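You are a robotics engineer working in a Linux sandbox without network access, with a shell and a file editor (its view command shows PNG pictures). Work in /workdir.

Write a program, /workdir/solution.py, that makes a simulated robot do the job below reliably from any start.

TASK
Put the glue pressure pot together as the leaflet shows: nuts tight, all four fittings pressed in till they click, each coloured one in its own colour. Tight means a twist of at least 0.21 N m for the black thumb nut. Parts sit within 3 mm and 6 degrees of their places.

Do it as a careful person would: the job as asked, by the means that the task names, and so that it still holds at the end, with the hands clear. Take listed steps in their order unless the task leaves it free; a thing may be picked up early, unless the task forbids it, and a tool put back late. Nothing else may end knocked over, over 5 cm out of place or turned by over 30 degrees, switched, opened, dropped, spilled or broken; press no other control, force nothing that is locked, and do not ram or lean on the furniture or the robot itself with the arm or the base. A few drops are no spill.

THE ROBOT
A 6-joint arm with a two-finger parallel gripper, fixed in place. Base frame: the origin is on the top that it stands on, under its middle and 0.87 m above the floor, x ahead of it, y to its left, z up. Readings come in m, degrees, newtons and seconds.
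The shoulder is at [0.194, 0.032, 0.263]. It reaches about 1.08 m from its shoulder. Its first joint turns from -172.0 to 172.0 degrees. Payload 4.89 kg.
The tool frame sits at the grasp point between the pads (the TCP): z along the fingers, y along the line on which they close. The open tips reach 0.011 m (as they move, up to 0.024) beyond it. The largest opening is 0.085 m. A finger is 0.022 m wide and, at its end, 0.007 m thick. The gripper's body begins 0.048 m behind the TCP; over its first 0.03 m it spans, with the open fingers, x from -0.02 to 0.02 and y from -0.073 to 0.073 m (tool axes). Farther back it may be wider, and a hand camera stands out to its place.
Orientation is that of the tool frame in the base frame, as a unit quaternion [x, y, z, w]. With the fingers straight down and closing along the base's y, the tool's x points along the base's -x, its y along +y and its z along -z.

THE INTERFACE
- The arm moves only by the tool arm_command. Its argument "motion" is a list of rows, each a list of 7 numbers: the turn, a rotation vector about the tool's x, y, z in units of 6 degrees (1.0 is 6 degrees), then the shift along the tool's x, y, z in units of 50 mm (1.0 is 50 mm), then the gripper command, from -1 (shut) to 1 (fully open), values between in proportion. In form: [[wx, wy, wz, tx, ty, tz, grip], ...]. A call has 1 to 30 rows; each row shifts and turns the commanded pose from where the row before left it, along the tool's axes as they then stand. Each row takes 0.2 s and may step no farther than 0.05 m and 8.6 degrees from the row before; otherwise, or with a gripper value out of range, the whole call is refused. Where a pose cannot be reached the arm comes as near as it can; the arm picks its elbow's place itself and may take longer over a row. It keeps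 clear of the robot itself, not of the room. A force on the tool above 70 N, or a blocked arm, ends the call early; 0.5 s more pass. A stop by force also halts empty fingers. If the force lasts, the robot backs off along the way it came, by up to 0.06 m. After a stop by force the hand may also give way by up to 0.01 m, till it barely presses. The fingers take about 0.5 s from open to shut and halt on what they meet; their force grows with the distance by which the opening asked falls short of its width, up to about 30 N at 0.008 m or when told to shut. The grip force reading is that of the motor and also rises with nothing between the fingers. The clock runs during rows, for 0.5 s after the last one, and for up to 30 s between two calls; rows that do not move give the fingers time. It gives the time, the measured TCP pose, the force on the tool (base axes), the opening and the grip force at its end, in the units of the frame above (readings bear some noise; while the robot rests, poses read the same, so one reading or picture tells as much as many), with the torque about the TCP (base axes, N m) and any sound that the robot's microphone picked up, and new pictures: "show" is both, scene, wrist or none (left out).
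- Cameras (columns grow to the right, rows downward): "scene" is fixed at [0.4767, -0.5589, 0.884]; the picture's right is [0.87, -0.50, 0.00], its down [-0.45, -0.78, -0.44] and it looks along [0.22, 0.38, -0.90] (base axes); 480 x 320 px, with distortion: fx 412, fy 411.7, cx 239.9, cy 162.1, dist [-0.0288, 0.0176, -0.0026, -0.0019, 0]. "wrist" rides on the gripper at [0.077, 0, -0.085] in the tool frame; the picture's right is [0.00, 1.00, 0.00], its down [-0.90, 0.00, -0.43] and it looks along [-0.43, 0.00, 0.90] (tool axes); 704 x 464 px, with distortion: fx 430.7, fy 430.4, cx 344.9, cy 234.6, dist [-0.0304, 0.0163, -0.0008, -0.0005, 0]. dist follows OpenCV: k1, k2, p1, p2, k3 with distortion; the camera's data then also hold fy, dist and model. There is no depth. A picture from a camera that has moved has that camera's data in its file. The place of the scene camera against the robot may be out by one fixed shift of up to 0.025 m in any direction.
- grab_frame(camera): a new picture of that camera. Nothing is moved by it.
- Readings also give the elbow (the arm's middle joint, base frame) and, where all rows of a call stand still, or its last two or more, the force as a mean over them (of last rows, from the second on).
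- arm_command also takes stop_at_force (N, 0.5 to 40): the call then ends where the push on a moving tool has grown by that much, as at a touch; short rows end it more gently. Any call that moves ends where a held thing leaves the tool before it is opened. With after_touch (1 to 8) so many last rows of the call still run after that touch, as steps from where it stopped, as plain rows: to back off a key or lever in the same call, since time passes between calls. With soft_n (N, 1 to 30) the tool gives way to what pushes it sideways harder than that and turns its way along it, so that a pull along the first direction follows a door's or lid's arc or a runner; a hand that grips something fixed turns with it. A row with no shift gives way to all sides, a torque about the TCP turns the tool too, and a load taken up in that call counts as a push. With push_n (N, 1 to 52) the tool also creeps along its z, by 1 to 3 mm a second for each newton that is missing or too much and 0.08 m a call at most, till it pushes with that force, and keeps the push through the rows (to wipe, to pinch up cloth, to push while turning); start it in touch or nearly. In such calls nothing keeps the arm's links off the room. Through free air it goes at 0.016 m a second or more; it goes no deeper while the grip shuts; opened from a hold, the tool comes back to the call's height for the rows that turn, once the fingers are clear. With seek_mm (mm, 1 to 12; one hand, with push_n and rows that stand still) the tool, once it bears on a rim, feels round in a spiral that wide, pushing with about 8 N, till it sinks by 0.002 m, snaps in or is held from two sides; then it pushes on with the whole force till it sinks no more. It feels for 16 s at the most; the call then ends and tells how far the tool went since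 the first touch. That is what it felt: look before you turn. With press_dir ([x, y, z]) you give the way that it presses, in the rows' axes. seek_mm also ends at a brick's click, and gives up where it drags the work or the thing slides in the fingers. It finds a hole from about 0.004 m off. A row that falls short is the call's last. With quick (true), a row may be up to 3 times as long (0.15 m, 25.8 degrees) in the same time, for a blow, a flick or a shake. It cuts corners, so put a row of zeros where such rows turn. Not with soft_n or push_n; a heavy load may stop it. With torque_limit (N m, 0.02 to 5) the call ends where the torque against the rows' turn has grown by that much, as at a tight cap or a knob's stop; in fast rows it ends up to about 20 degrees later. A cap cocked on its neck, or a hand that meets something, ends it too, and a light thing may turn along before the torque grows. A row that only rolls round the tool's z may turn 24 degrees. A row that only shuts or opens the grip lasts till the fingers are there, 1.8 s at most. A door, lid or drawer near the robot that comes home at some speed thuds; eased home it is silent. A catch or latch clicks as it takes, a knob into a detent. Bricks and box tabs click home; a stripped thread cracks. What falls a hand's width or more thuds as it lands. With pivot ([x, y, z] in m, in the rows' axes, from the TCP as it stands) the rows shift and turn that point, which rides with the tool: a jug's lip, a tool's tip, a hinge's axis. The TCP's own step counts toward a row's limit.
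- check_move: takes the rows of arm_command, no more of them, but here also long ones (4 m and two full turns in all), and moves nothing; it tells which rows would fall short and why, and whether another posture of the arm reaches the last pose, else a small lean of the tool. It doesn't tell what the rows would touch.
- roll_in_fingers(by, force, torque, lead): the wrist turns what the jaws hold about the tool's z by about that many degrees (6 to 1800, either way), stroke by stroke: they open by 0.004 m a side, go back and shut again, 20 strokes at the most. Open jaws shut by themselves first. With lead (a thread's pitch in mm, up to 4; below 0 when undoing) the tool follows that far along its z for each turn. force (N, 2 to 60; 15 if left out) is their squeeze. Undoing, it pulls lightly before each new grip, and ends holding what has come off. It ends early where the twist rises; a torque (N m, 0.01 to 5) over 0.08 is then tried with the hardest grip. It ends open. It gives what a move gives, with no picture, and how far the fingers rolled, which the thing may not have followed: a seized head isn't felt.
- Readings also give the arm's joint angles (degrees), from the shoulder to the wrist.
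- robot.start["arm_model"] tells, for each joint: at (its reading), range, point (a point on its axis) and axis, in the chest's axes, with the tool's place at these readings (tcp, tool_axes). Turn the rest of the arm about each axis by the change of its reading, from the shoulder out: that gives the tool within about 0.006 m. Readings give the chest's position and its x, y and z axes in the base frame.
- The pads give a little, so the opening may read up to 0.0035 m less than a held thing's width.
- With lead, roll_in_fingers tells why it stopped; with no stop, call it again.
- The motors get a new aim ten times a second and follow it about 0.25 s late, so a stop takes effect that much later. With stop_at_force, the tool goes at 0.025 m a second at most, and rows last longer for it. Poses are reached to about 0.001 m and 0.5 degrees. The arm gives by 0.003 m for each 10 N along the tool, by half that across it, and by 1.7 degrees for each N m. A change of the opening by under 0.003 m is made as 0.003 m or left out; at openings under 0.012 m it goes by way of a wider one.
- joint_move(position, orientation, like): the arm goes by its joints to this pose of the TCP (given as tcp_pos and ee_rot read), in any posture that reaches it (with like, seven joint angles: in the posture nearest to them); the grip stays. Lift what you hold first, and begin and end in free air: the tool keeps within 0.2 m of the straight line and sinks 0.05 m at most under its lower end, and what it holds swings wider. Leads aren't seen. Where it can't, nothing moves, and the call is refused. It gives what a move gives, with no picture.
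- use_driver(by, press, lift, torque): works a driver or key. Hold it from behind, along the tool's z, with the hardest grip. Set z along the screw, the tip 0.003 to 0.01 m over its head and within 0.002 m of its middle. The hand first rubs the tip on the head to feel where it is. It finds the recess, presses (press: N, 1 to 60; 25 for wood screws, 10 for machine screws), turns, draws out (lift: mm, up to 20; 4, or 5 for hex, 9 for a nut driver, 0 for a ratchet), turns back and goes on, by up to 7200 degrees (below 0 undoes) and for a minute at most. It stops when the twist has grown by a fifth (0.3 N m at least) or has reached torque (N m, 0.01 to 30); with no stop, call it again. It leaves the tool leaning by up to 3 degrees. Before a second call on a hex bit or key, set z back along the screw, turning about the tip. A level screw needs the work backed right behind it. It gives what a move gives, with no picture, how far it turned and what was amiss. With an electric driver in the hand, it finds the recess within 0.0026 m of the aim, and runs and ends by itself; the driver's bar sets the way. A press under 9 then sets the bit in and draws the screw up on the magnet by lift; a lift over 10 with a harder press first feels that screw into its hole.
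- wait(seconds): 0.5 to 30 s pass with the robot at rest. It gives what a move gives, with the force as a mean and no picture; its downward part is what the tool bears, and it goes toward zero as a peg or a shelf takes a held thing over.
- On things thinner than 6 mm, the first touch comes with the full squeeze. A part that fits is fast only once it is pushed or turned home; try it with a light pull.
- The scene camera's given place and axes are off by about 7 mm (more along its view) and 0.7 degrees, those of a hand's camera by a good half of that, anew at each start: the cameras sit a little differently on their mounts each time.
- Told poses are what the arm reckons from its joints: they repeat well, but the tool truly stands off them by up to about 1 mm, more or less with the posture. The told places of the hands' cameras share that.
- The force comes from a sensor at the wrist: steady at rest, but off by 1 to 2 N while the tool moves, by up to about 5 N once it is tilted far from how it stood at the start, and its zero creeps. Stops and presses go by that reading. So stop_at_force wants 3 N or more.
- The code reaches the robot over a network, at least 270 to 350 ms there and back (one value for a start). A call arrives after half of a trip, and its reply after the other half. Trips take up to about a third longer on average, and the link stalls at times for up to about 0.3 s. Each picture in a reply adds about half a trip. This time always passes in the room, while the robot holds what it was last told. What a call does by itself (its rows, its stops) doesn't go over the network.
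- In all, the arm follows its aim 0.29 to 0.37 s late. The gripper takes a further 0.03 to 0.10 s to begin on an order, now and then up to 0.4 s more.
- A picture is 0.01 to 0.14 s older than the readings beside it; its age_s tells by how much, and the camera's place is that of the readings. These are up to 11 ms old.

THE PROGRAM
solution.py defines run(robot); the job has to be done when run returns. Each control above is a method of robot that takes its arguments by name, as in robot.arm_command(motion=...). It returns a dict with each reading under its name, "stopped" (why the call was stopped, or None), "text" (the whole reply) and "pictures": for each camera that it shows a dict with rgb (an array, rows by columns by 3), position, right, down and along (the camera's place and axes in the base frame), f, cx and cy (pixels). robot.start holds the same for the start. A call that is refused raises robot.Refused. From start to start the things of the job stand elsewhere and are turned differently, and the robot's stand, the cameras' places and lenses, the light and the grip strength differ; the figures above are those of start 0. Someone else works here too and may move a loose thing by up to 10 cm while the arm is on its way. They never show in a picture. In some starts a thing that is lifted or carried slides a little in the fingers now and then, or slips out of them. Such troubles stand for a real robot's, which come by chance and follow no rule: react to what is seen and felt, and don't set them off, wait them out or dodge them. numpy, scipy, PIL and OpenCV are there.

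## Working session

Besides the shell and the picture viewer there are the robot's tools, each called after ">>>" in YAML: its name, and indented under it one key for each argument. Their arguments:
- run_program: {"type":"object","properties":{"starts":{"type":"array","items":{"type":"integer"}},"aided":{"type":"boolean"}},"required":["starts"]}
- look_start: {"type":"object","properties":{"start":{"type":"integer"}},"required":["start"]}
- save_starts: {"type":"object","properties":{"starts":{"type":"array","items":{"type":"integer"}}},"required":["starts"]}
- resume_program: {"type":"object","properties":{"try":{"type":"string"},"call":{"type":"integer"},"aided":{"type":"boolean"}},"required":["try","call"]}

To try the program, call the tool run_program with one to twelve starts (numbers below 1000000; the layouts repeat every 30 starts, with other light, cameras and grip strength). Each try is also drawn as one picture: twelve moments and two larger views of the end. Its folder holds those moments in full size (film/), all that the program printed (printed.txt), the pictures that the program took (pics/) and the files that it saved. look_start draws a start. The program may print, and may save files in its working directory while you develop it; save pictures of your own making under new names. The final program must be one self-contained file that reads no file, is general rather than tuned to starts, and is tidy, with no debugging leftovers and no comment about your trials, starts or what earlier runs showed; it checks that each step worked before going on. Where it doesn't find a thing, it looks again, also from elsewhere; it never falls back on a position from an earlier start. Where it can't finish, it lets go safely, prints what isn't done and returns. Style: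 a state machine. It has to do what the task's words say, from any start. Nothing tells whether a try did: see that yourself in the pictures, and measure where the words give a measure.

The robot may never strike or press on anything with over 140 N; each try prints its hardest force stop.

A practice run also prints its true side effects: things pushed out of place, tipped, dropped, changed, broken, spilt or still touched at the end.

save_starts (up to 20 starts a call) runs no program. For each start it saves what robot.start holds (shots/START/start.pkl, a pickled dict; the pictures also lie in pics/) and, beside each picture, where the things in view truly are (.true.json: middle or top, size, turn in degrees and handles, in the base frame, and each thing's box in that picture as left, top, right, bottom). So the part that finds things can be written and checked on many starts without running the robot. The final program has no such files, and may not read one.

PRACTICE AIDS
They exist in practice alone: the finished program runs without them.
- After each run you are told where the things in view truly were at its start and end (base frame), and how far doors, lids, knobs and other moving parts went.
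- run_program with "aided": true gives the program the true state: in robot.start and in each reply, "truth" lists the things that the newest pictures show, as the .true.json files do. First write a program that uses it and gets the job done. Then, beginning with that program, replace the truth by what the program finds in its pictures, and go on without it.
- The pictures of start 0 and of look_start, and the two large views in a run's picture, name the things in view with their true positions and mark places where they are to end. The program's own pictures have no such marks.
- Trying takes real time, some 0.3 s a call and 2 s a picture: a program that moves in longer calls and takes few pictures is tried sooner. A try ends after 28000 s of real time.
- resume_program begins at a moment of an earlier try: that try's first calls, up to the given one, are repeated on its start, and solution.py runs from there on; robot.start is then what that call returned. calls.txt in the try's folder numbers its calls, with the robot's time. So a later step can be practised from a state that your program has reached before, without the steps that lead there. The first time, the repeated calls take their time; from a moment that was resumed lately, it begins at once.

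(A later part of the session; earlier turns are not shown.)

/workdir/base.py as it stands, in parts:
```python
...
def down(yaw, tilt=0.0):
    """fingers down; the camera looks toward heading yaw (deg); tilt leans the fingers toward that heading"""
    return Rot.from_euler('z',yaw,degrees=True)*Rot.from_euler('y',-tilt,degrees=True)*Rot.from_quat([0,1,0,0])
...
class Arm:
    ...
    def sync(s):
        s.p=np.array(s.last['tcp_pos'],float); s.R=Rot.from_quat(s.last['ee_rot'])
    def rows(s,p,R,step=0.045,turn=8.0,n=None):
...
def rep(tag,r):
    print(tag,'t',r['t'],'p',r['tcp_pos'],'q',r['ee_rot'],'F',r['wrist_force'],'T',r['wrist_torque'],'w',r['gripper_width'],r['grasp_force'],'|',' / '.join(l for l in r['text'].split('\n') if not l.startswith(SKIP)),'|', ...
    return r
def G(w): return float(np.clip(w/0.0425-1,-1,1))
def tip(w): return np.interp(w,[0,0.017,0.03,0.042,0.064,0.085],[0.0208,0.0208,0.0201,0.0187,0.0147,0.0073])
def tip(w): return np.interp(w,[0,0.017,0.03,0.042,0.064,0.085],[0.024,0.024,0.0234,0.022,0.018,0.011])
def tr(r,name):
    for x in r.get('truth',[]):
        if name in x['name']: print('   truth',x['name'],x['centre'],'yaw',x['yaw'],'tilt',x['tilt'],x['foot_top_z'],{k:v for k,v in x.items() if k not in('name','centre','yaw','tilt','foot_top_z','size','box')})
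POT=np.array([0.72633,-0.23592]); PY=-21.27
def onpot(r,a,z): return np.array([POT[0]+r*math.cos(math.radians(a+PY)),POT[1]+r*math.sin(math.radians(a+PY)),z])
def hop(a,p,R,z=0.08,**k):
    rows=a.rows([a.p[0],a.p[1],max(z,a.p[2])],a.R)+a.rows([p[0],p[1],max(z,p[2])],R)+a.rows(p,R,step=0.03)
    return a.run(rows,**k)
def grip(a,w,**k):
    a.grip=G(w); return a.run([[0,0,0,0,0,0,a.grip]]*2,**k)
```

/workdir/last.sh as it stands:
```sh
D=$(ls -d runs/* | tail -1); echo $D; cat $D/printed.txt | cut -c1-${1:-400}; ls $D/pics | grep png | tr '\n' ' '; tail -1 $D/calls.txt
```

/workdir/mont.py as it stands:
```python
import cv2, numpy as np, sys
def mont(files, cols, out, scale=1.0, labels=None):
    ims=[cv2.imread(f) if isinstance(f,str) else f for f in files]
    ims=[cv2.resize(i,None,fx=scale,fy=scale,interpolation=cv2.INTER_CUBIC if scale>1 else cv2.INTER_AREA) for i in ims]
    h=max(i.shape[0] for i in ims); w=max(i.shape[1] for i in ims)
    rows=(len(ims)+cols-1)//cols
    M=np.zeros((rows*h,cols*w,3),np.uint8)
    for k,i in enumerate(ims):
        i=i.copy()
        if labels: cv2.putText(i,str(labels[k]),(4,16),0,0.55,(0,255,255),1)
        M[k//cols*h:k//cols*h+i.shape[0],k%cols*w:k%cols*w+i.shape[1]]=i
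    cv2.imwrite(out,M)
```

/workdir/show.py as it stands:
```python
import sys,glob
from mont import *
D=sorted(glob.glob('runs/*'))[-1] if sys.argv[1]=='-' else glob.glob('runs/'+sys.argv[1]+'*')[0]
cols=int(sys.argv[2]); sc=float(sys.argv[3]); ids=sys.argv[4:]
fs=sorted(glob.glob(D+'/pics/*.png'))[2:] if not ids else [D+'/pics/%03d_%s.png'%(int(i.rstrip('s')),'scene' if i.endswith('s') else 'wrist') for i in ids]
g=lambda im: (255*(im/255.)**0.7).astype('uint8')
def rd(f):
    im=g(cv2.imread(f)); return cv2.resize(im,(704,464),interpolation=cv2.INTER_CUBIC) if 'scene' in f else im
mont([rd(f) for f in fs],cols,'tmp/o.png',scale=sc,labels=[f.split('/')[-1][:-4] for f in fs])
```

>>> resume_program:
  try: "008_start0"
  call: 25
  aided: true

```text
start 0: the program ran to its end; ended at 129 s after 20 calls; force stops 0; side effects: pp nut2 is still touched; picture: runs/009_start0/film.png
truly, at the start (base frame, m): pressure pot middle [0.73, -0.227, -0.061], turned -21.0 degrees; glue strainer middle [0.854, -0.348, -0.084], turned -45.0 degrees; lid gasket middle [0.982, -0.411, -0.118], turned -45.0 degrees; pressure pot lid middle [0.544, 0.029, -0.107], turned -45.0 degrees; thick washer middle [0.584, -0.12, -0.118], turned -45.0 degrees; thick washer middle [0.628, -0.076, -0.118], turned -45.0 degrees; thick washer middle [0.672, -0.032, -0.118], turned -45.0 degrees; black thumb nut middle [0.405, -0.033, -0.113], turned -45.0 degrees; black thumb nut middle [0.453, -0.081, -0.113], turned -45.0 degrees; black thumb nut middle [0.501, -0.129, -0.113], turned -45.0 degrees; blue air regulator middle [0.798, -0.411, -0.089], turned -45.0 degrees; black pressure gauge middle [0.858, -0.471, -0.097], turned -45.0 degrees; red safety valve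 middle [0.918, -0.532, -0.095], turned -45.0 degrees; brass riser pipe middle [0.914, -0.288, -0.068], turned -45.0 degrees
truly, at the end (base frame, m): pressure pot middle [0.73, -0.227, -0.061], turned -21.0 degrees; lid gasket middle [0.727, -0.236, -0.021], turned -46.0 degrees; pressure pot lid middle [0.73, -0.224, -0.002], turned -21.0 degrees; thick washer middle [0.652, -0.247, -0.005], turned -46.0 degrees; thick washer middle [0.754, -0.165, -0.005], turned -47.0 degrees; black thumb nut middle [0.651, -0.247, 0.015], turned -46.0 degrees; blue air regulator middle [0.798, -0.411, -0.089], turned -45.0 degrees; black pressure gauge middle [0.858, -0.471, -0.097], turned -45.0 degrees; red safety valve middle [0.918, -0.532, -0.095], turned -45.0 degrees; brass riser pipe middle [0.914, -0.288, -0.068], turned -45.0 degrees; lid board middle [0.536, -0.03, -0.126], turned -45.0 degrees; fittings board middle [0.918, -0.411, -0.111], turned -45.0 degrees; pressure pot leaflet middle [0.93, 0.02, 0.003], turned -50.0 degrees
  truth thick washer [0.652, -0.247, -0.005] yaw -46.0 tilt 0 [-0.009, -0.001] {}
   truth thick washer [0.754, -0.165, -0.005] yaw -47.0 tilt 0 [-0.009, -0.001] {}
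hover t 111.9 p [0.7742, -0.2961, 0.0401] q [0.259, 0.966, 0.001, -0.003] F [0.0, 0.2, -0.4] T [-0.03, -0.01, 0.01] w 0.0 24.2 |  | None []
   truth thick washer [0.652, -0.247, -0.005] yaw -46.0 tilt 0 [-0.009, -0.001] {}
   truth thick washer [0.754, -0.165, -0.005] yaw -47.0 tilt 0 [-0.009, -0.001] {}
down t 114.5 p [0.7742, -0.296, 0.0313] q [0.259, 0.966, 0.0, -0.002] F [-0.2, -0.6, 0.4] T [0.1, 0.0, 0.02] w 0.0 23.8 | stopped in row 8: the force on the tool changed by as much as was asked; the commanded pose now lies on the row's line, as far along as the tool got | stopped in row 8: the force on the tool changed by as much as was asked; the commanded pose now lies on the row's line, as far along as the tool got ['stopped in row 8']
   truth thick washer [0.652, -0.247, -0.005] yaw -46.0 tilt 0 [-0.009, -0.001] {}
   truth thick washer [0.754, -0.165, -0.005] yaw -47.0 tilt 0 [-0.009, -0.001] {}
open t 116.2 p [0.7742, -0.296, 0.0313] q [0.259, 0.966, 0.0, -0.002] F [0.1, -0.1, 0.0] T [0.02, 0.01, 0.0] w 0.0319 0.0 | mean force: [-0.07, -0.17, 0.29] | None ['mean force']
at t 120.2 p [0.5023, -0.1294, -0.0927] q [0.259, 0.966, -0.001, 0.0] F [0.2, 0.1, 0.3] T [0.0, 0.02, 0.02] w 0.0439 0.0 |  | None []
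grip t 121.9 p [0.502, -0.1293, -0.0927] q [0.259, 0.966, -0.001, 0.001] F [0.2, 0.5, 0.2] T [-0.03, 0.03, 0.02] w 0.0288 29.9 | mean force: [0.1, 0.36, 0.37] | None ['mean force']
   truth black thumb nut [0.453, -0.081, -0.113] yaw -45.0 tilt 0 [-0.122, -0.105] {}
   truth black thumb nut [0.502, -0.129, -0.113] yaw -45.0 tilt 1 [-0.122, -0.105] {}
hover t 125.2 p [0.651, -0.248, 0.0444] q [0.259, 0.966, -0.001, 0.001] F [0.6, -0.1, 0.2] T [0.04, 0.09, 0.01] w 0.0288 29.8 |  | None []
   truth black thumb nut [0.651, -0.248, 0.024] yaw -45.0 tilt 1 [0.015, 0.032] {}
down t 128.5 p [0.6512, -0.2475, 0.0358] q [0.259, 0.966, -0.001, 0.0] F [0.1, 0.0, 0.3] T [0.0, 0.01, 0.03] w 0.0288 30.2 | stopped in row 11: the force on the tool changed by as much as was asked; the commanded pose now lies on the row's line, as far along as the tool got | stopped in row 11: the force on the tool changed by as much as was asked; the commanded pose now lies on the row's line, as far along as the tool got ['stopped in row 11']
   truth black thumb nut [0.651, -0.247, 0.015] yaw -46.0 tilt 0 [0.006, 0.023] {}
```

```bash
cd /workdir; bash last.sh 260; python show.py - 3 0.7
```

```text
runs/009_start0
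open t 72.1 p [0.7256, -0.236, 0.0199] q [-0.564, 0.826, -0.001, 0.0] F [0.1, 0.1, 0.1] T [-0.01, 0.0, 0.02] w 0.0364 0.1 | mean force: [-0.02, -0.14, -0.44] | None ['mean force']
at t 77.2 p [0.6722, -0.032, -0.0963] q [0.258, 0.966, 0.0, 0.002] F [0.0, -0.7, 0.1] T [0.11, -0.01, 0.01] w 0.0364 0.1 |  | None []
grip t 79.0 p [0.672, -0.032, -0.0963] q [0.258, 0.966, 0.0, 0.002] F [0.0, -0.5, 0.3] T [0.08, -0.01, 0.01] w 0.0211 29.8 | mean force: [-0.19, -0.33, 0.24] | None ['mean force']
   truth thick washer [0.628, -0.076, -0.118] yaw -45.0 tilt 0 [-0.122, -0.114] {}
   truth thick washer [0.672, -0.032, -0.118] yaw -46.0 tilt 0 [-0.122, -0.114] {}
hover t 81.9 p [0.7541, -0.1652, 0.0407] q [0.259, 0.966, 0.0, 0.002] F [-0.1, 0.3, 0.0] T [-0.04, -0.01, 0.01] w 0.0211 29.5 |  | None []
   truth thick washer [0.628, -0.076, -0.118] yaw -45.0 tilt 0 [-0.122, -0.114] {}
   truth thick washer [0.754, -0.165, 0.019] yaw -46.0 tilt 0 [0.015, 0.023] {}
down t 86.0 p [0.7542, -0.1652, 0.0167] q [0.258, 0.966, 0.0, 0.002] F [0.2, -0.6, 0.9] T [0.07, 0.0, 0.02] w 0.0211 29.5 | stopped in row 14: the force on the tool changed by as much as was asked; the commanded pose now lies on the row's line, as far along as
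   truth thick washer [0.628, -0.076, -0.118] yaw -45.0 tilt 0 [-0.122, -0.114] {}
   truth thick washer [0.754, -0.165, -0.005] yaw -47.0 tilt 0 [-0.009, -0.001] {}
open t 87.8 p [0.7542, -0.1652, 0.0167] q [0.258, 0.966, 0.0, 0.002] F [0.3, -0.3, 0.1] T [0.05, 0.04, 0.01] w 0.0319 0.0 | mean force: [0.25, -0.39, 0.21] | None ['mean force']
at t 91.2 p [0.6278, -0.0755, -0.0962] q [0.258, 0.966, 0.001, -0.001] F [-0.1, 0.2, 0.1] T [-0.02, -0.01, 0.03] w 0.036 0.1 |  | None []
grip t 92.9 p [0.6277, -0.0755, -0.0962] q [0.258, 0.966, 0.001, -0.001] F [-0.2, 0.2, 0.1] T [-0.02, -0.04, 0.02] w 0.0211 30.1 | mean force: [-0.18, 0.23, 0.0] | None ['mean force']
   truth thick washer [0.584, -0.12, -0.118] yaw -45.0 tilt 0 [-0.122, -0.114] {}
   truth thick washer [0.628, -0.076, -0.118] yaw -46.0 tilt 0 [-0.122, -0.114] {}
   truth thick washer [0.754, -0.165, -0.005] yaw -47.0 tilt 0 [-0.009, -0.001] {}
hover t 96.7 p [0.6511, -0.2466, 0.041] q [0.258, 0.966, 0.001, -0.001] F [0.6, -0.5, 0.2] T [0.07, 0.09, 0.01] w 0.0211 29.5 |  | None []
   truth thick washer [0.652, -0.247, 0.019] yaw -46.0 tilt 0 [0.015, 0.023] {}
   truth thick washer [0.754, -0.165, -0.005] yaw -47.0 tilt 0 [-0.009, -0.001] {}
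down t 100.8 p [0.6511, -0.2471, 0.0169] q [0.258, 0.966, 0.001, 0.0] F [-0.2, -0.2, 0.8] T [0.03, -0.03, 0.01] w 0.0211 29.9 | stopped in row 14: the force on the tool changed by as much as was asked; the commanded pose now lies on the row's line, as far alon
   truth thick washer [0.652, -0.247, -0.005] yaw -46.0 tilt 0 [-0.009, -0.001] {}
   truth thick washer [0.754, -0.165, -0.005] yaw -47.0 tilt 0 [-0.009, -0.001] {}
open t 102.6 p [0.6511, -0.2471, 0.0169] q [0.258, 0.966, 0.001, -0.001] F [-0.4, -0.1, 0.3] T [0.02, -0.04, 0.01] w 0.0319 0.2 | mean force: [-0.28, -0.2, 0.14] | None ['mean force']
at t 106.8 p [0.5841, -0.1204, -0.0957] q [0.259, 0.966, 0.0, -0.002] F [0.0, -0.1, 0.5] T [0.02, -0.01, 0.0] w 0.036 0.2 |  | None []
grip t 108.6 p [0.5842, -0.1203, -0.0957] q [0.259, 0.966, 0.0, -0.002] F [0.0, -0.1, 0.4] T [0.01, 0.0, 0.0] w 0.0 23.8 | mean force: [0.05, -0.09, 0.02] | None ['mean force']
   truth thick washer [0.627, -0.061, -0.118] yaw -49.0 tilt 0 [-0.122, -0.114] {}
   truth thick washer [0.652, -0.247, -0.005] yaw -46.0 tilt 0 [-0.009, -0.001] {}
   truth thick washer [0.754, -0.165, -0.005] yaw -47.0 tilt 0 [-0.009, -0.001] {}
hover t 111.9 p [0.7742, -0.2961, 0.0401] q [0.259, 0.966, 0.001, -0.003] F [0.0, 0.2, -0.4] T [-0.03, -0.01, 0.01] w 0.0 24.2 |  | None []
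   truth thick washer [0.652, -0.247, -0.005] yaw -46.0 tilt 0 [-0.009, -0.001] {}
   truth thick washer [0.754, -0.165, -0.005] yaw -47.0 tilt 0 [-0.009, -0.001] {}
down t 114.5 p [0.7742, -0.296, 0.0313] q [0.259, 0.966, 0.0, -0.002] F [-0.2, -0.6, 0.4] T [0.1, 0.0, 0.02] w 0.0 23.8 | stopped in row 8: the force on the tool changed by as much as was asked; the commanded pose now lies on the row's line, as far along as th
   truth thick washer [0.652, -0.247, -0.005] yaw -46.0 tilt 0 [-0.009, -0.001] {}
   truth thick washer [0.754, -0.165, -0.005] yaw -47.0 tilt 0 [-0.009, -0.001] {}
open t 116.2 p [0.7742, -0.296, 0.0313] q [0.259, 0.966, 0.0, -0.002] F [0.1, -0.1, 0.0] T [0.02, 0.01, 0.0] w 0.0319 0.0 | mean force: [-0.07, -0.17, 0.29] | None ['mean force']
at t 120.2 p [0.5023, -0.1294, -0.0927] q [0.259, 0.966, -0.001, 0.0] F [0.2, 0.1, 0.3] T [0.0, 0.02, 0.02] w 0.0439 0.0 |  | None []
grip t 121.9 p [0.502, -0.1293, -0.0927] q [0.259, 0.966, -0.001, 0.001] F [0.2, 0.5, 0.2] T [-0.03, 0.03, 0.02] w 0.0288 29.9 | mean force: [0.1, 0.36, 0.37] | None ['mean force']
   truth black thumb nut [0.453, -0.081, -0.113] yaw -45.0 tilt 0 [-0.122, -0.105] {}
   truth black thumb nut [0.502, -0.129, -0.113] yaw -45.0 tilt 1 [-0.122, -0.105] {}
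hover t 125.2 p [0.651, -0.248, 0.0444] q [0.259, 0.966, -0.001, 0.001] F [0.6, -0.1, 0.2] T [0.04, 0.09, 0.01] w 0.0288 29.8 |  | None []
   truth black thumb nut [0.651, -0.248, 0.024] yaw -45.0 tilt 1 [0.015, 0.032] {}
down t 128.5 p [0.6512, -0.2475, 0.0358] q [0.259, 0.966, -0.001, 0.0] F [0.1, 0.0, 0.3] T [0.0, 0.01, 0.03] w 0.0288 30.2 | stopped in row 11: the force on the tool changed by as much as was asked; the commanded pose now lies on the row's line, as far along a
   truth black thumb nut [0.651, -0.247, 0.015] yaw -46.0 tilt 0 [0.006, 0.023] {}
038_wrist.png 041_wrist.png 043_wrist.png 044_wrist.png 045_wrist.png 048_wrist.png 050_wrist.png 051_wrist.png 053_wrist.png 056_wrist.png 057_wrist.png 059_wrist.png 060_wrist.png 063_wrist.png 064_wrist.png 066_wrist.png 067_wrist.png 45 128.5 s arm_command
```

View /workdir/tmp/o.png

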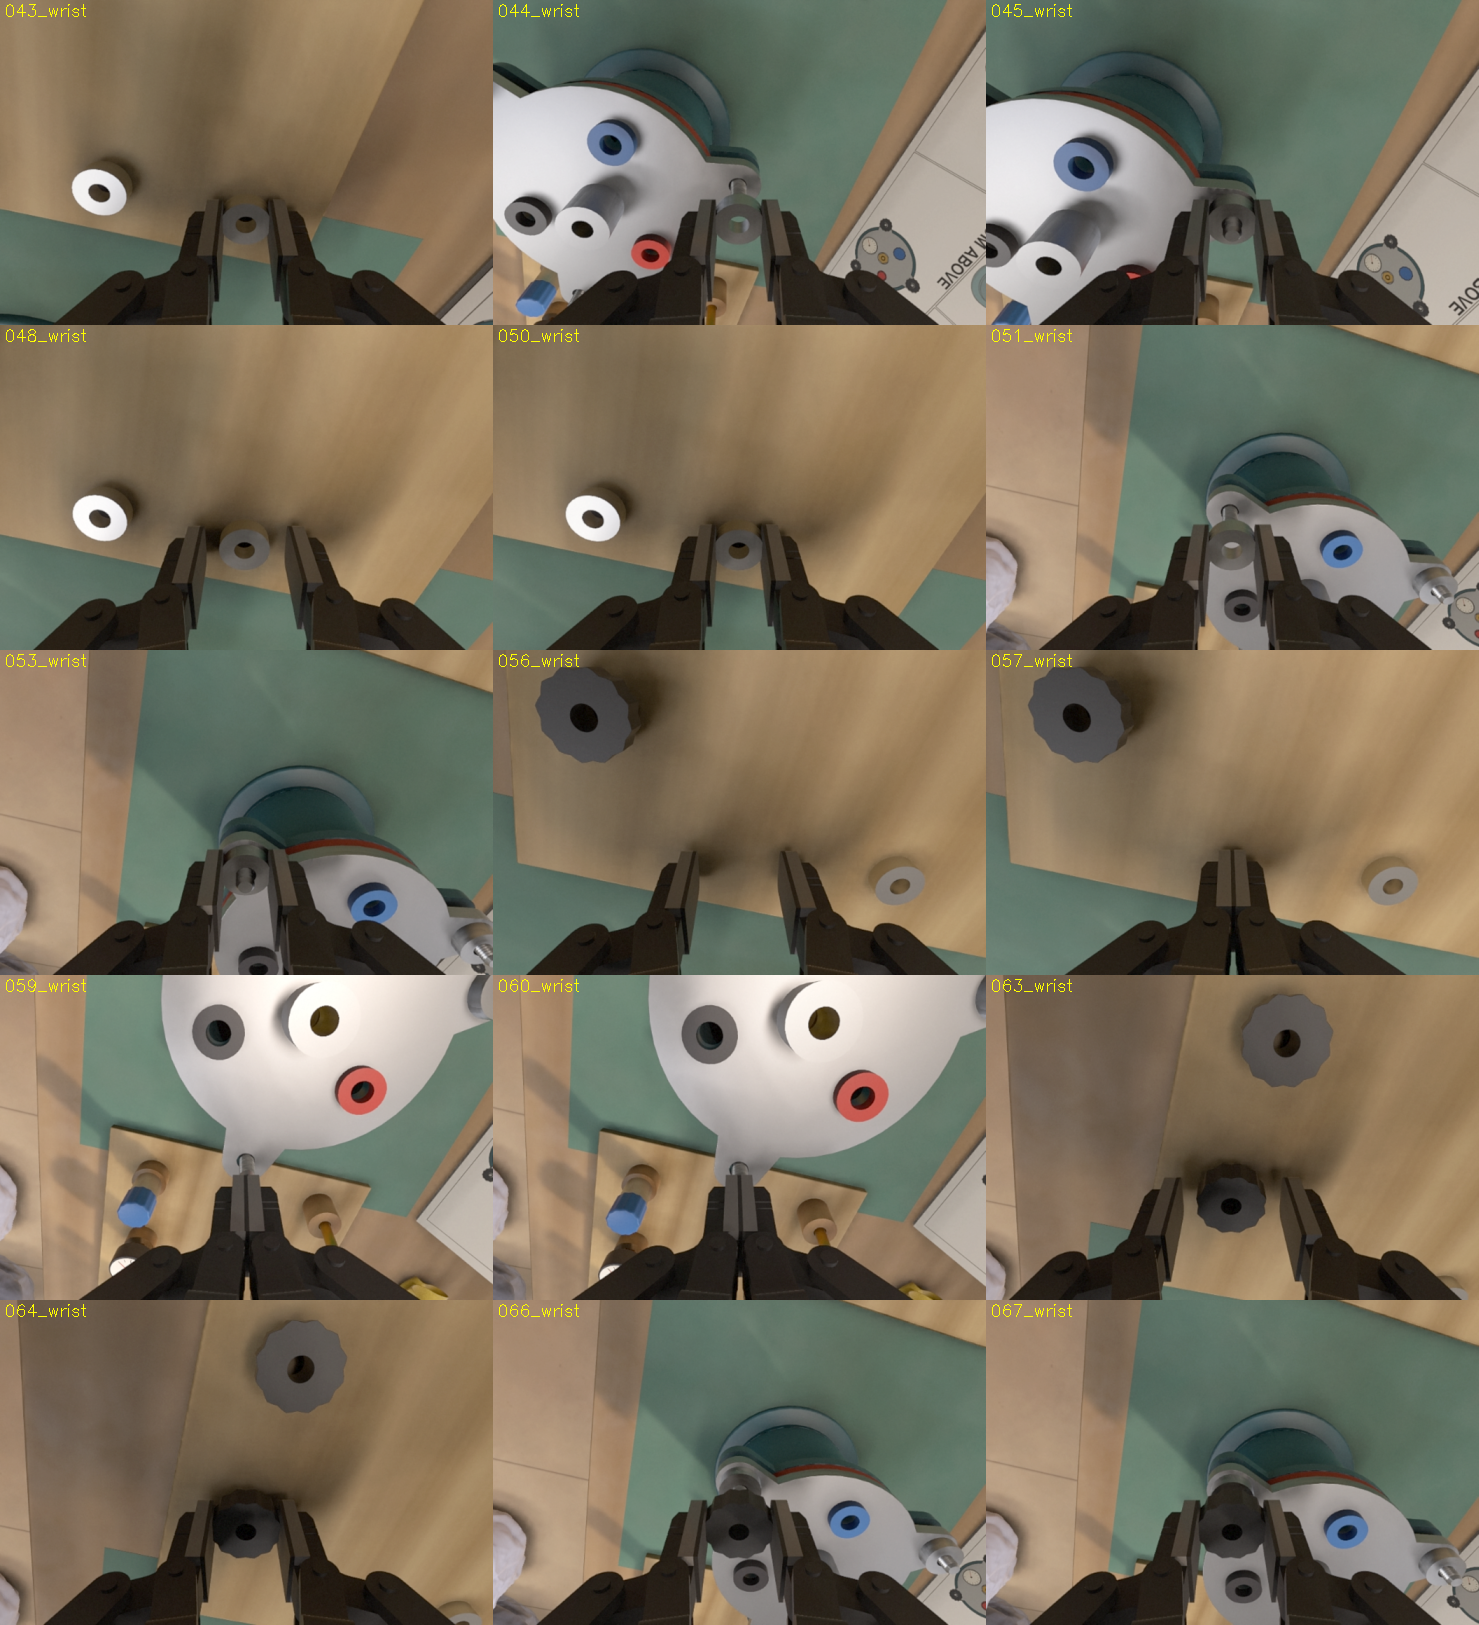

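```bash
cd /workdir; cat > body.py <<'EOF'
def run(robot):
    a=Arm(robot); a.grip=-1
    r=rep('turn',a.run([[0,0,15/6,0,0,0,-1]]*8,push_n=4,torque_limit=0.15,show='wrist')); a.sync(); tr(r,'nut'); print(r['text'])
    for i in range(3):
        r=rep('roll',robot.roll_in_fingers(by=900,force=15,torque=0.3,lead=1.25)); print(r['text'])
        r=robot.grab_frame(camera='wrist'); tr(r,'nut'); tr(r,'pot')
EOF
cat base.py body.py > solution.py
```

```text
(no output)
```

>>> resume_program:
  try: "009_start0"
  call: 45
  aided: true

```text
start 0: the program ran to its end; ended at 294 s after 7 calls; force stops 0; side effects: none; picture: runs/010_start0/film.png
truly, at the start (base frame, m): pressure pot middle [0.73, -0.227, -0.061], turned -21.0 degrees; glue strainer middle [0.854, -0.348, -0.084], turned -45.0 degrees; lid gasket middle [0.982, -0.411, -0.118], turned -45.0 degrees; pressure pot lid middle [0.544, 0.029, -0.107], turned -45.0 degrees; thick washer middle [0.584, -0.12, -0.118], turned -45.0 degrees; thick washer middle [0.628, -0.076, -0.118], turned -45.0 degrees; thick washer middle [0.672, -0.032, -0.118], turned -45.0 degrees; black thumb nut middle [0.405, -0.033, -0.113], turned -45.0 degrees; black thumb nut middle [0.453, -0.081, -0.113], turned -45.0 degrees; black thumb nut middle [0.501, -0.129, -0.113], turned -45.0 degrees; blue air regulator middle [0.798, -0.411, -0.089], turned -45.0 degrees; black pressure gauge middle [0.858, -0.471, -0.097], turned -45.0 degrees; red safety valve middle [0.918, -0.532, -0.095], turned -45.0 degrees; brass riser pipe middle [0.914, -0.288, -0.068], turned -45.0 degrees
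truly, at the end (base frame, m): pressure pot middle [0.729, -0.227, -0.061], turned -21.0 degrees; lid gasket middle [0.726, -0.235, -0.021], turned -46.0 degrees; pressure pot lid middle [0.728, -0.225, 0.002], turned -21.0 degrees; thick washer middle [0.65, -0.247, -0.006], turned -46.0 degrees; black thumb nut middle [0.65, -0.247, 0.007], turned 163.0 degrees; blue air regulator middle [0.798, -0.411, -0.089], turned -45.0 degrees; black pressure gauge middle [0.858, -0.471, -0.097], turned -45.0 degrees; red safety valve middle [0.918, -0.532, -0.095], turned -45.0 degrees; brass riser pipe middle [0.914, -0.288, -0.068], turned -45.0 degrees; lid board middle [0.536, -0.03, -0.126], turned -45.0 degrees; fittings board middle [0.918, -0.411, -0.111], turned -45.0 degrees; pressure pot leaflet middle [0.93, 0.02, 0.003], turned -50.0 degrees
53, -0.003, -0.007] F [0.2, -0.2, -0.5] T [0.03, 0.03, 0.01] w 0.042 0.1 | mean force: [0.0, -0.19, -0.39] / fingers rolled: 900.0 / strokes: 6 | None ['mean force', 'fingers rolled', 'strokes']
t: 256.1
tcp_pos: [0.6507, -0.2472, 0.0305]
ee_rot: [0.967, 0.253, -0.003, -0.007]
wrist_force: [0.2, -0.2, -0.5]
mean force: [0.0, -0.19, -0.39]
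wrist_torque: [0.03, 0.03, 0.01]
gripper_width: 0.042
grasp_force: 0.1
joint angles: [-34.9, 41.9, 0.0, 99.4, 140.5, 89.8, 115.8]
elbow: [0.2971, -0.1561, 0.5789]
chest position: [0.0, -0.0001, 0.2629]
chest axes: [[1.0, 0.0, 0.0], [0.0, 1.0, 0.0], [0.0, 0.0, 1.0]]
fingers rolled: 900.0
strokes: 6
   truth black thumb nut [0.405, -0.033, -0.113] yaw -45.0 tilt 0 [-0.122, -0.105] {}
   truth black thumb nut [0.453, -0.081, -0.113] yaw -45.0 tilt 0 [-0.122, -0.105] {}
   truth black thumb nut [0.65, -0.247, 0.008] yaw -173.0 tilt 0 [0.0, 0.017] {}
   truth pressure pot [0.729, -0.227, -0.061] yaw -21.0 tilt 0 [-0.13, 0.007] {}
   truth pressure pot lid [0.73, -0.224, -0.002] yaw -22.0 tilt 0 [-0.017, 0.013] {}
   truth pressure pot leaflet [0.93, 0.02, 0.003] yaw -50.0 tilt 0 [-0.13, 0.135] {}
roll t 293.6 p [0.6506, -0.2469, 0.0298] q [0.902, 0.432, 0.0, -0.009] F [0.1, -0.3, 0.2] T [0.05, 0.02, 0.0] w 0.042 0.0 | mean force: [0.06, 0.21, 0.01] / fingers rolled: 358.0 / strokes: 4 / stopped: the twist at the wrist rose to the torque asked for | the twist at the wrist rose to the torque asked for ['mean force', 'fingers rolled', 'strokes']
t: 293.6
tcp_pos: [0.6506, -0.2469, 0.0298]
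ee_rot: [0.902, 0.432, 0.0, -0.009]
wrist_force: [0.1, -0.3, 0.2]
mean force: [0.06, 0.21, 0.01]
wrist_torque: [0.05, 0.02, 0.0]
gripper_width: 0.042
grasp_force: 0.0
joint angles: [-35.0, 41.9, 0.0, 99.3, 140.3, 89.5, 93.8]
elbow: [0.297, -0.1571, 0.5791]
chest position: [0.0, -0.0001, 0.2629]
chest axes: [[1.0, 0.0, 0.0], [0.0, 1.0, 0.0], [0.0, 0.0, 1.0]]
fingers rolled: 358.0
strokes: 4
stopped: the twist at the wrist rose to the torque asked for
   truth black thumb nut [0.405, -0.033, -0.113] yaw -45.0 tilt 0 [-0.122, -0.105] {}
   truth black thumb nut [0.453, -0.081, -0.113] yaw -45.0 tilt 0 [-0.122, -0.105] {}
   truth black thumb nut [0.65, -0.247, 0.007] yaw 163.0 tilt 0 [-0.002, 0.015] {}
   truth pressure pot [0.729, -0.227, -0.061] yaw -21.0 tilt 0 [-0.13, 0.007] {}
   truth pressure pot lid [0.728, -0.225, 0.002] yaw -21.0 tilt 4 [-0.02, 0.024] {}
   truth pressure pot leaflet [0.93, 0.02, 0.003] yaw -50.0 tilt 0 [-0.13, 0.135] {}
```

```bash
cd /workdir; bash last.sh 700
```

```text
runs/010_start0
turn t 131.2 p [0.6508, -0.2474, 0.0354] q [0.967, 0.256, -0.001, 0.0] F [-0.9, 0.1, 3.0] T [0.05, -0.01, 0.05] w 0.0288 29.5 |  | None []
   truth black thumb nut [0.405, -0.033, -0.113] yaw -45.0 tilt 0 [-0.122, -0.105] {}
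   truth black thumb nut [0.453, -0.081, -0.113] yaw -45.0 tilt 0 [-0.122, -0.105] {}
   truth black thumb nut [0.651, -0.247, 0.014] yaw -167.0 tilt 0 [0.006, 0.023] {}
t: 131.2
tcp_pos: [0.6508, -0.2474, 0.0354]
ee_rot: [0.967, 0.256, -0.001, 0.0]
wrist_force: [-0.9, 0.1, 3.0]
wrist_torque: [0.05, -0.01, 0.05]
gripper_width: 0.0288
grasp_force: 29.5
joint angles: [-34.8, 41.3, 0.0, 99.8, 141.0, 90.1, 115.6]
elbow: [0.2938, -0.154, 0.5819]
joints allow a turn about the tool's z of: [60.0, -290.0]
chest position: [0.0, -0.0001, 0.2629]
chest axes: [[1.0, 0.0, 0.0001], [0.0, 1.0, 0.0], [-0.0001, 0.0, 1.0]]
roll t 192.7 p [0.6507, -0.2476, 0.0332] q [0.967, 0.255, -0.007, -0.003] F [0.1, 0.0, -0.2] T [0.02, 0.01, 0.0] w 0.0428 0.0 | mean force: [-0.1, 0.15, -0.05] / fingers rolled: 900.0 / strokes: 6 | None ['mean force', 'fingers rolled', 'strokes']
t: 192.7
tcp_pos: [0.6507, -0.2476, 0.0332]
ee_rot: [0.967, 0.255, -0.007, -0.003]
wrist_force: [0.1, 0.0, -0.2]
mean force: [-0.1, 0.15, -0.05]
wrist_torque: [0.02, 0.01, 0.0]
gripper_width: 0.0428
grasp_force: 0.0
joint angles: [-34.7, 41.6, 0.0, 99.2, 140.1, 90.4, 115.7]
elbow: [0.296, -0.1551, 0.5809]
chest position: [0.0, -0.0001, 0.2629]
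chest axes: [[1.0, 0.0, 0.0], [0.0, 1.0, 0.0], [0.0, 0.0, 1.0]]
fingers rolled: 900.0
strokes: 6
   truth black thumb nut [0.405, -0.033, -0.113] yaw -45.0 tilt 0 [-0.122, -0.105] {}
   truth black thumb nut [0.453, -0.081, -0.113] yaw -45.0 tilt 0 [-0.122, -0.105] {}
   truth black thumb nut [0.651, -0.247, 0.011] yaw 8.0 tilt 0 [0.003, 0.02] {}
   truth pressure pot [0.729, -0.227, -0.061] yaw -21.0 tilt 0 [-0.13, 0.007] {}
   truth pressure pot lid [0.73, -0.224, -0.002] yaw -21.0 tilt 0 [-0.017, 0.013] {}
   truth pressure pot leaflet [0.93, 0.02, 0.003] yaw -50.0 tilt 0 [-0.13, 0.135] {}
roll t 256.1 p [0.6507, -0.2472, 0.0305] q [0.967, 0.253, -0.003, -0.007] F [0.2, -0.2, -0.5] T [0.03, 0.03, 0.01] w 0.042 0.1 | mean force: [0.0, -0.19, -0.39] / fingers rolled: 900.0 / strokes: 6 | None ['mean force', 'fingers rolled', 'strokes']
t: 256.1
tcp_pos: [0.6507, -0.2472, 0.0305]
ee_rot: [0.967, 0.253, -0.003, -0.007]
wrist_force: [0.2, -0.2, -0.5]
mean force: [0.0, -0.19, -0.39]
wrist_torque: [0.03, 0.03, 0.01]
gripper_width: 0.042
grasp_force: 0.1
joint angles: [-34.9, 41.9, 0.0, 99.4, 140.5, 89.8, 115.8]
elbow: [0.2971, -0.1561, 0.5789]
chest position: [0.0, -0.0001, 0.2629]
chest axes: [[1.0, 0.0, 0.0], [0.0, 1.0, 0.0], [0.0, 0.0, 1.0]]
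fingers rolled: 900.0
strokes: 6
   truth black thumb nut [0.405, -0.033, -0.113] yaw -45.0 tilt 0 [-0.122, -0.105] {}
   truth black thumb nut [0.453, -0.081, -0.113] yaw -45.0 tilt 0 [-0.122, -0.105] {}
   truth black thumb nut [0.65, -0.247, 0.008] yaw -173.0 tilt 0 [0.0, 0.017] {}
   truth pressure pot [0.729, -0.227, -0.061] yaw -21.0 tilt 0 [-0.13, 0.007] {}
   truth pressure pot lid [0.73, -0.224, -0.002] yaw -22.0 tilt 0 [-0.017, 0.013] {}
   truth pressure pot leaflet [0.93, 0.02, 0.003] yaw -50.0 tilt 0 [-0.13, 0.135] {}
roll t 293.6 p [0.6506, -0.2469, 0.0298] q [0.902, 0.432, 0.0, -0.009] F [0.1, -0.3, 0.2] T [0.05, 0.02, 0.0] w 0.042 0.0 | mean force: [0.06, 0.21, 0.01] / fingers rolled: 358.0 / strokes: 4 / stopped: the twist at the wrist rose to the torque asked for | the twist at the wrist rose to the torque asked for ['mean force', 'fingers rolled', 'strokes']
t: 293.6
tcp_pos: [0.6506, -0.2469, 0.0298]
ee_rot: [0.902, 0.432, 0.0, -0.009]
wrist_force: [0.1, -0.3, 0.2]
mean force: [0.06, 0.21, 0.01]
wrist_torque: [0.05, 0.02, 0.0]
gripper_width: 0.042
grasp_force: 0.0
joint angles: [-35.0, 41.9, 0.0, 99.3, 140.3, 89.5, 93.8]
elbow: [0.297, -0.1571, 0.5791]
chest position: [0.0, -0.0001, 0.2629]
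chest axes: [[1.0, 0.0, 0.0], [0.0, 1.0, 0.0], [0.0, 0.0, 1.0]]
fingers rolled: 358.0
strokes: 4
stopped: the twist at the wrist rose to the torque asked for
   truth black thumb nut [0.405, -0.033, -0.113] yaw -45.0 tilt 0 [-0.122, -0.105] {}
   truth black thumb nut [0.453, -0.081, -0.113] yaw -45.0 tilt 0 [-0.122, -0.105] {}
   truth black thumb nut [0.65, -0.247, 0.007] yaw 163.0 tilt 0 [-0.002, 0.015] {}
   truth pressure pot [0.729, -0.227, -0.061] yaw -21.0 tilt 0 [-0.13, 0.007] {}
   truth pressure pot lid [0.728, -0.225, 0.002] yaw -21.0 tilt 4 [-0.02, 0.024] {}
   truth pressure pot leaflet [0.93, 0.02, 0.003] yaw -50.0 tilt 0 [-0.13, 0.135] {}
069_wrist.png 071_wrist.png 074_wrist.png 077_wrist.png 080_wrist.png 52 293.9 s grab_frame
```

```bash
cd /workdir; cat > body.py <<'EOF'
def run(robot):
    a=Arm(robot); a.grip=-1
    r=rep('open',grip(a,0.044))
    R=down(45); a.grip=G(0.036)
    p=np.array([0.914,-0.288,-0.051+0.003+tip(0.021)])
    rep('at',hop(a,p,R,z=0.07,show='wrist'))
    r=rep('grip',grip(a,0,show='wrist')); tr(r,'riser')
    q=np.r_[POT,0.013+0.003+tip(0.021)]; R=down(PY+90)
    r=rep('hover',hop(a,q+[0,0,0.071+0.008],R,z=0.125,show='wrist')); tr(r,'riser')
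    r=rep('down',a.run(a.rows(q-[0,0,0.003],R,step=0.004),stop_at_force=4,show='wrist')); a.sync(); tr(r,'riser')
    for F in (8,12,16,20,25,30):
        r=rep('press%d'%F,a.run(a.rows(a.p-[0,0,0.02],R,step=0.001),stop_at_force=F,show='wrist')); a.sync(); tr(r,'riser')
        if 'click' in r['text']: print(r['text']); break
    r=rep('open',grip(a,0.036,show='wrist')); tr(r,'riser')
    R=down(-30); a.grip=G(0.04)
    p=np.array([0.7977,-0.41175,-0.060-0.022+tip(0.026)])
    rep('at',hop(a,p,R,z=0.1,show='wrist'))
    r=rep('grip',grip(a,0,show='wrist')); tr(r,'blue')
    q=onpot(0.04,150,p[2]+0.105); R=down(PY+150-90-90)
    r=rep('hover',hop(a,q+[0,0,0.02],R,z=0.125,show='wrist')); tr(r,'blue')
    r=rep('down',a.run(a.rows(q-[0,0,0.003],R,step=0.001),stop_at_force=4,show='wrist')); a.sync(); tr(r,'blue')
    for F in (8,12,16,20,25,30):
        r=rep('press%d'%F,a.run(a.rows(a.p-[0,0,0.02],R,step=0.001),stop_at_force=F,show='wrist')); a.sync(); tr(r,'blue')
        if 'click' in r['text']: print(r['text']); break
    r=rep('open',grip(a,0.036,show='wrist')); tr(r,'blue')
EOF
cat base.py body.py > solution.py
```

```text
(no output)
```

>>> resume_program:
  try: "009_start0"
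  call: 45
  aided: true

```text
start 0: the program ran to its end; ended at 205 s after 23 calls; force stops 0; side effects: none; picture: runs/011_start0/film.png
truly, at the start (base frame, m): pressure pot middle [0.73, -0.227, -0.061], turned -21.0 degrees; glue strainer middle [0.854, -0.348, -0.084], turned -45.0 degrees; lid gasket middle [0.982, -0.411, -0.118], turned -45.0 degrees; pressure pot lid middle [0.544, 0.029, -0.107], turned -45.0 degrees; thick washer middle [0.584, -0.12, -0.118], turned -45.0 degrees; thick washer middle [0.628, -0.076, -0.118], turned -45.0 degrees; thick washer middle [0.672, -0.032, -0.118], turned -45.0 degrees; black thumb nut middle [0.405, -0.033, -0.113], turned -45.0 degrees; black thumb nut middle [0.453, -0.081, -0.113], turned -45.0 degrees; black thumb nut middle [0.501, -0.129, -0.113], turned -45.0 degrees; blue air regulator middle [0.798, -0.411, -0.089], turned -45.0 degrees; black pressure gauge middle [0.858, -0.471, -0.097], turned -45.0 degrees; red safety valve middle [0.918, -0.532, -0.095], turned -45.0 degrees; brass riser pipe middle [0.914, -0.288, -0.068], turned -45.0 degrees
truly, at the end (base frame, m): pressure pot middle [0.73, -0.227, -0.061], turned -21.0 degrees; lid gasket middle [0.727, -0.236, -0.021], turned -46.0 degrees; pressure pot lid middle [0.731, -0.224, -0.002], turned -21.0 degrees; thick washer middle [0.652, -0.247, -0.005], turned -46.0 degrees; thick washer middle [0.755, -0.165, -0.005], turned -47.0 degrees; black thumb nut middle [0.405, -0.033, -0.113], turned -45.0 degrees; black thumb nut middle [0.453, -0.081, -0.113], turned -45.0 degrees; black thumb nut middle [0.651, -0.247, 0.015], turned -46.0 degrees; blue air regulator middle [0.702, -0.204, 0.014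], turned -66.0 degrees; black pressure gauge middle [0.858, -0.471, -0.097], turned -45.0 degrees; red safety valve middle [0.918, -0.531, -0.095], turned -45.0 degrees; brass riser pipe middle [0.727, -0.236, -0.005], turned -21.0 degrees; lid board middle [0.536, -0.03, -0.126], turned -45.0 degrees; pressure pot leaflet middle [0.93, 0.02, 0.003], turned -50.0 degrees; fittings board middle [0.918, -0.411, -0.111], turned -45.0 degrees
d by as much as was asked; the commanded pose now lies on the row's line, as far along as the tool got | stopped in row 8: the force on the tool changed by as much as was asked; the commanded pose now lies on the row's line, as far along as the tool got ['stopped in row 8']
   truth blue air regulator [0.701, -0.204, 0.015] yaw -66.0 tilt 0 [-0.015, 0.044] {}
press16 t 189.8 p [0.702, -0.2049, 0.0447] q [0.433, 0.901, 0.0, -0.001] F [0.6, 0.3, 1.6] T [-0.06, 0.06, 0.0] w 0.026 29.8 | stopped in row 10: the force on the tool changed by as much as was asked; the commanded pose now lies on the row's line, as far along as the tool got | stopped in row 10: the force on the tool changed by as much as was asked; the commanded pose now lies on the row's line, as far along as the tool got ['stopped in row 10']
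   truth blue air regulator [0.701, -0.204, 0.015] yaw -66.0 tilt 0 [-0.015, 0.044] {}
press20 t 193.2 p [0.7022, -0.205, 0.0435] q [0.434, 0.901, 0.0, 0.001] F [-0.1, 1.2, -0.3] T [-0.11, -0.03, -0.01] w 0.026 30.0 | heard: snap / stopped in row 12: the force on the tool changed by as much as was asked; the commanded pose now lies on the row's line, as far along as the tool got | stopped in row 12: the force on the tool changed by as much as was asked; the commanded pose now lies on the row's line, as far along as the tool got ['heard', 'stopped in row 12']
   truth blue air regulator [0.702, -0.204, 0.014] yaw -66.0 tilt 0 [-0.016, 0.043] {}
press25 t 197.0 p [0.7022, -0.2051, 0.043] q [0.434, 0.901, 0.0, 0.002] F [0.3, -0.1, 1.1] T [-0.05, -0.05, -0.03] w 0.026 29.3 | stopped in row 14: the force on the tool changed by as much as was asked; the commanded pose now lies on the row's line, as far along as the tool got | stopped in row 14: the force on the tool changed by as much as was asked; the commanded pose now lies on the row's line, as far along as the tool got ['stopped in row 14']
   truth blue air regulator [0.702, -0.204, 0.014] yaw -66.0 tilt 0 [-0.016, 0.043] {}
press30 t 202.2 p [0.7028, -0.206, 0.0362] q [0.431, 0.903, 0.0, 0.001] F [-3.5, 1.6, 28.3] T [0.03, 0.05, -0.03] w 0.0256 29.8 |  | None []
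   truth blue air regulator [0.702, -0.204, 0.014] yaw -66.0 tilt 0 [-0.016, 0.043] {}
open t 204.7 p [0.7028, -0.206, 0.0362] q [0.431, 0.903, 0.0, 0.001] F [-0.4, 0.0, 0.5] T [0.01, -0.08, 0.01] w 0.036 0.1 | mean force: [-0.22, -0.01, 0.46] | None ['mean force']
   truth blue air regulator [0.702, -0.204, 0.014] yaw -66.0 tilt 0 [-0.016, 0.043] {}
```

```bash
cd /workdir; sed -i 's/, as far along as the tool got//' runs/011_start0/printed.txt; bash last.sh 330
```

```text
runs/011_start0
open t 130.2 p [0.6512, -0.2474, 0.0358] q [0.259, 0.966, -0.001, 0.001] F [0.2, 0.2, 0.3] T [-0.01, 0.02, 0.02] w 0.0449 0.1 | mean force: [0.16, 0.05, 0.35] | None ['mean force']
at t 134.2 p [0.9131, -0.2887, -0.0241] q [-0.383, 0.924, 0.0, 0.0] F [0.1, -0.4, -0.2] T [0.08, 0.02, 0.0] w 0.0355 0.1 |  | None []
grip t 135.9 p [0.9132, -0.2887, -0.0236] q [-0.383, 0.924, -0.001, 0.0] F [0.2, 0.5, 0.6] T [-0.05, 0.05, 0.0] w 0.0208 29.8 | mean force: [0.13, 0.1, 0.55] | None ['mean force']
   truth brass riser pipe [0.914, -0.288, -0.068] yaw -45.0 tilt 0 [-0.122, -0.015] {}
hover t 139.1 p [0.7262, -0.2364, 0.1196] q [-0.563, 0.827, -0.001, 0.002] F [0.5, 0.2, -0.4] T [-0.01, 0.07, 0.0] w 0.0208 30.1 |  | None []
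   truth brass riser pipe [0.727, -0.235, 0.075] yaw -21.0 tilt 0 [0.021, 0.128] {}
down t 144.6 p [0.7261, -0.2368, 0.0407] q [-0.563, 0.827, -0.001, 0.002] F [-0.2, -0.1, 1.0] T [0.02, 0.0, 0.01] w 0.0208 29.7 | stopped in row 21: the force on the tool changed by as much as was asked; the commanded pose now lies on the row's line | stopped in row 21: the force on the tool changed by as much as was asked; the 
   truth brass riser pipe [0.726, -0.235, -0.004] yaw -22.0 tilt 0 [-0.058, 0.049] {}
press8 t 146.7 p [0.7262, -0.2368, 0.0407] q [-0.563, 0.827, -0.001, 0.002] F [-0.5, -0.2, 1.5] T [0.01, 0.0, 0.02] w 0.0208 29.7 | stopped in row 6: the force on the tool changed by as much as was asked; the commanded pose now lies on the row's line | stopped in row 6: the force on the tool changed by as much as was asked; the 
   truth brass riser pipe [0.726, -0.235, -0.004] yaw -22.0 tilt 0 [-0.058, 0.049] {}
press12 t 149.2 p [0.7262, -0.2369, 0.0407] q [-0.563, 0.827, -0.001, 0.002] F [-0.6, 0.0, 1.8] T [0.0, -0.06, 0.01] w 0.0208 29.9 | stopped in row 7: the force on the tool changed by as much as was asked; the commanded pose now lies on the row's line | stopped in row 7: the force on the tool changed by as much as was asked; the
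   truth brass riser pipe [0.726, -0.235, -0.004] yaw -22.0 tilt 0 [-0.058, 0.049] {}
press16 t 152.2 p [0.7264, -0.2369, 0.0407] q [-0.566, 0.824, 0.002, -0.001] F [-0.4, 0.0, 1.3] T [0.02, 0.0, 0.01] w 0.0208 29.9 | stopped in row 10: the force on the tool changed by as much as was asked; the commanded pose now lies on the row's line | stopped in row 10: the force on the tool changed by as much as was asked; th
   truth brass riser pipe [0.726, -0.235, -0.004] yaw -21.0 tilt 1 [-0.058, 0.049] {}
press20 t 155.5 p [0.7265, -0.2371, 0.0407] q [-0.566, 0.824, 0.001, 0.0] F [-0.6, 0.5, 1.5] T [-0.05, 0.03, 0.02] w 0.0208 30.0 | stopped in row 12: the force on the tool changed by as much as was asked; the commanded pose now lies on the row's line | stopped in row 12: the force on the tool changed by as much as was asked; the
   truth brass riser pipe [0.726, -0.236, -0.004] yaw -21.0 tilt 0 [-0.058, 0.049] {}
press25 t 159.2 p [0.7258, -0.2368, 0.0395] q [-0.563, 0.827, -0.001, -0.003] F [-1.7, 0.2, -0.2] T [-0.01, -0.17, 0.0] w 0.0208 29.9 | heard: snap / stopped in row 13: the force on the tool changed by as much as was asked; the commanded pose now lies on the row's line | stopped in row 13: the force on the tool changed by as muc
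   truth brass riser pipe [0.726, -0.236, -0.005] yaw -22.0 tilt 0 [-0.059, 0.048] {}
press30 t 163.2 p [0.726, -0.2368, 0.0394] q [-0.563, 0.827, 0.0, -0.001] F [-0.7, -0.2, 0.8] T [0.05, 0.02, 0.01] w 0.0208 29.6 | stopped in row 15: the force on the tool changed by as much as was asked; the commanded pose now lies on the row's line | stopped in row 15: the force on the tool changed by as much as was asked; the
   truth brass riser pipe [0.727, -0.236, -0.005] yaw -22.0 tilt 0 [-0.059, 0.048] {}
open t 164.9 p [0.726, -0.2368, 0.0393] q [-0.563, 0.827, 0.0, -0.001] F [0.0, 0.4, -0.1] T [-0.04, -0.01, 0.0] w 0.036 0.2 | mean force: [0.07, 0.32, 0.01] | None ['mean force']
   truth brass riser pipe [0.727, -0.236, -0.005] yaw -22.0 tilt 0 [-0.059, 0.048] {}
at t 170.2 p [0.799, -0.411, -0.0599] q [0.258, 0.966, 0.001, 0.0] F [0.1, -0.2, 0.3] T [0.04, 0.01, 0.01] w 0.04 0.1 |  | None []
grip t 172.4 p [0.799, -0.4112, -0.0595] q [0.258, 0.966, 0.001, 0.001] F [0.0, 0.2, 0.9] T [-0.06, -0.05, 0.01] w 0.026 29.9 | mean force: [0.2, -0.09, 0.65] | None ['mean force']
   truth blue air regulator [0.798, -0.41, -0.089] yaw -45.0 tilt 0 [-0.119, -0.06] {}
hover t 176.1 p [0.7009, -0.2046, 0.0657] q [0.43, 0.903, 0.0, -0.001] F [-0.3, 0.3, -0.2] T [-0.04, -0.03, 0.01] w 0.026 29.8 |  | None []
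   truth blue air regulator [0.7, -0.204, 0.036] yaw -66.0 tilt 0 [0.006, 0.065] {}
down t 182.1 p [0.7018, -0.2046, 0.0448] q [0.429, 0.903, 0.0, -0.001] F [0.2, -0.1, 1.0] T [0.03, 0.0, 0.0] w 0.026 29.7 | stopped in row 24: the force on the tool changed by as much as was asked; the commanded pose now lies on the row's line | stopped in row 24: the force on the tool changed by as much as was asked; the comman
   truth blue air regulator [0.701, -0.204, 0.015] yaw -66.0 tilt 1 [-0.015, 0.045] {}
press8 t 184.3 p [0.7018, -0.2047, 0.0447] q [0.433, 0.901, 0.0, -0.001] F [0.7, -0.2, 1.4] T [0.0, 0.04, 0.0] w 0.026 30.7 | stopped in row 6: the force on the tool changed by as much as was asked; the commanded pose now lies on the row's line | stopped in row 6: the force on the tool changed by as much as was asked; the comman
   truth blue air regulator [0.701, -0.204, 0.015] yaw -66.0 tilt 0 [-0.015, 0.044] {}
press12 t 186.9 p [0.7019, -0.2048, 0.0447] q [0.433, 0.901, 0.0, -0.001] F [0.2, 0.1, 1.5] T [0.0, 0.04, 0.0] w 0.026 29.6 | stopped in row 8: the force on the tool changed by as much as was asked; the commanded pose now lies on the row's line | stopped in row 8: the force on the tool changed by as much as was asked; the comman
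   truth blue air regulator [0.701, -0.204, 0.015] yaw -66.0 tilt 0 [-0.015, 0.044] {}
press16 t 189.8 p [0.702, -0.2049, 0.0447] q [0.433, 0.901, 0.0, -0.001] F [0.6, 0.3, 1.6] T [-0.06, 0.06, 0.0] w 0.026 29.8 | stopped in row 10: the force on the tool changed by as much as was asked; the commanded pose now lies on the row's line | stopped in row 10: the force on the tool changed by as much as was asked; the com
   truth blue air regulator [0.701, -0.204, 0.015] yaw -66.0 tilt 0 [-0.015, 0.044] {}
press20 t 193.2 p [0.7022, -0.205, 0.0435] q [0.434, 0.901, 0.0, 0.001] F [-0.1, 1.2, -0.3] T [-0.11, -0.03, -0.01] w 0.026 30.0 | heard: snap / stopped in row 12: the force on the tool changed by as much as was asked; the commanded pose now lies on the row's line | stopped in row 12: the force on the tool changed by as much as 
   truth blue air regulator [0.702, -0.204, 0.014] yaw -66.0 tilt 0 [-0.016, 0.043] {}
press25 t 197.0 p [0.7022, -0.2051, 0.043] q [0.434, 0.901, 0.0, 0.002] F [0.3, -0.1, 1.1] T [-0.05, -0.05, -0.03] w 0.026 29.3 | stopped in row 14: the force on the tool changed by as much as was asked; the commanded pose now lies on the row's line | stopped in row 14: the force on the tool changed by as much as was asked; the 
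   truth blue air regulator [0.702, -0.204, 0.014] yaw -66.0 tilt 0 [-0.016, 0.043] {}
press30 t 202.2 p [0.7028, -0.206, 0.0362] q [0.431, 0.903, 0.0, 0.001] F [-3.5, 1.6, 28.3] T [0.03, 0.05, -0.03] w 0.0256 29.8 |  | None []
   truth blue air regulator [0.702, -0.204, 0.014] yaw -66.0 tilt 0 [-0.016, 0.043] {}
open t 204.7 p [0.7028, -0.206, 0.0362] q [0.431, 0.903, 0.0, 0.001] F [-0.4, 0.0, 0.5] T [0.01, -0.08, 0.01] w 0.036 0.1 | mean force: [-0.22, -0.01, 0.46] | None ['mean force']
   truth blue air regulator [0.702, -0.204, 0.014] yaw -66.0 tilt 0 [-0.016, 0.043] {}
070_wrist.png 072_wrist.png 074_wrist.png 075_wrist.png 076_wrist.png 078_wrist.png 079_wrist.png 080_wrist.png 082_wrist.png 083_wrist.png 084_wrist.png 086_wrist.png 087_wrist.png 088_wrist.png 090_wrist.png 091_wrist.png 093_wrist.png 094_wrist.png 095_wrist.png 096_wrist.png 098_wrist.png 099_wrist.png 100_wrist.png 68 204.7 s arm_command
```

```bash
cd /workdir; python show.py - 3 0.8 72 74 75 76 86 87 88 90 100
```

```text
(no output)
```

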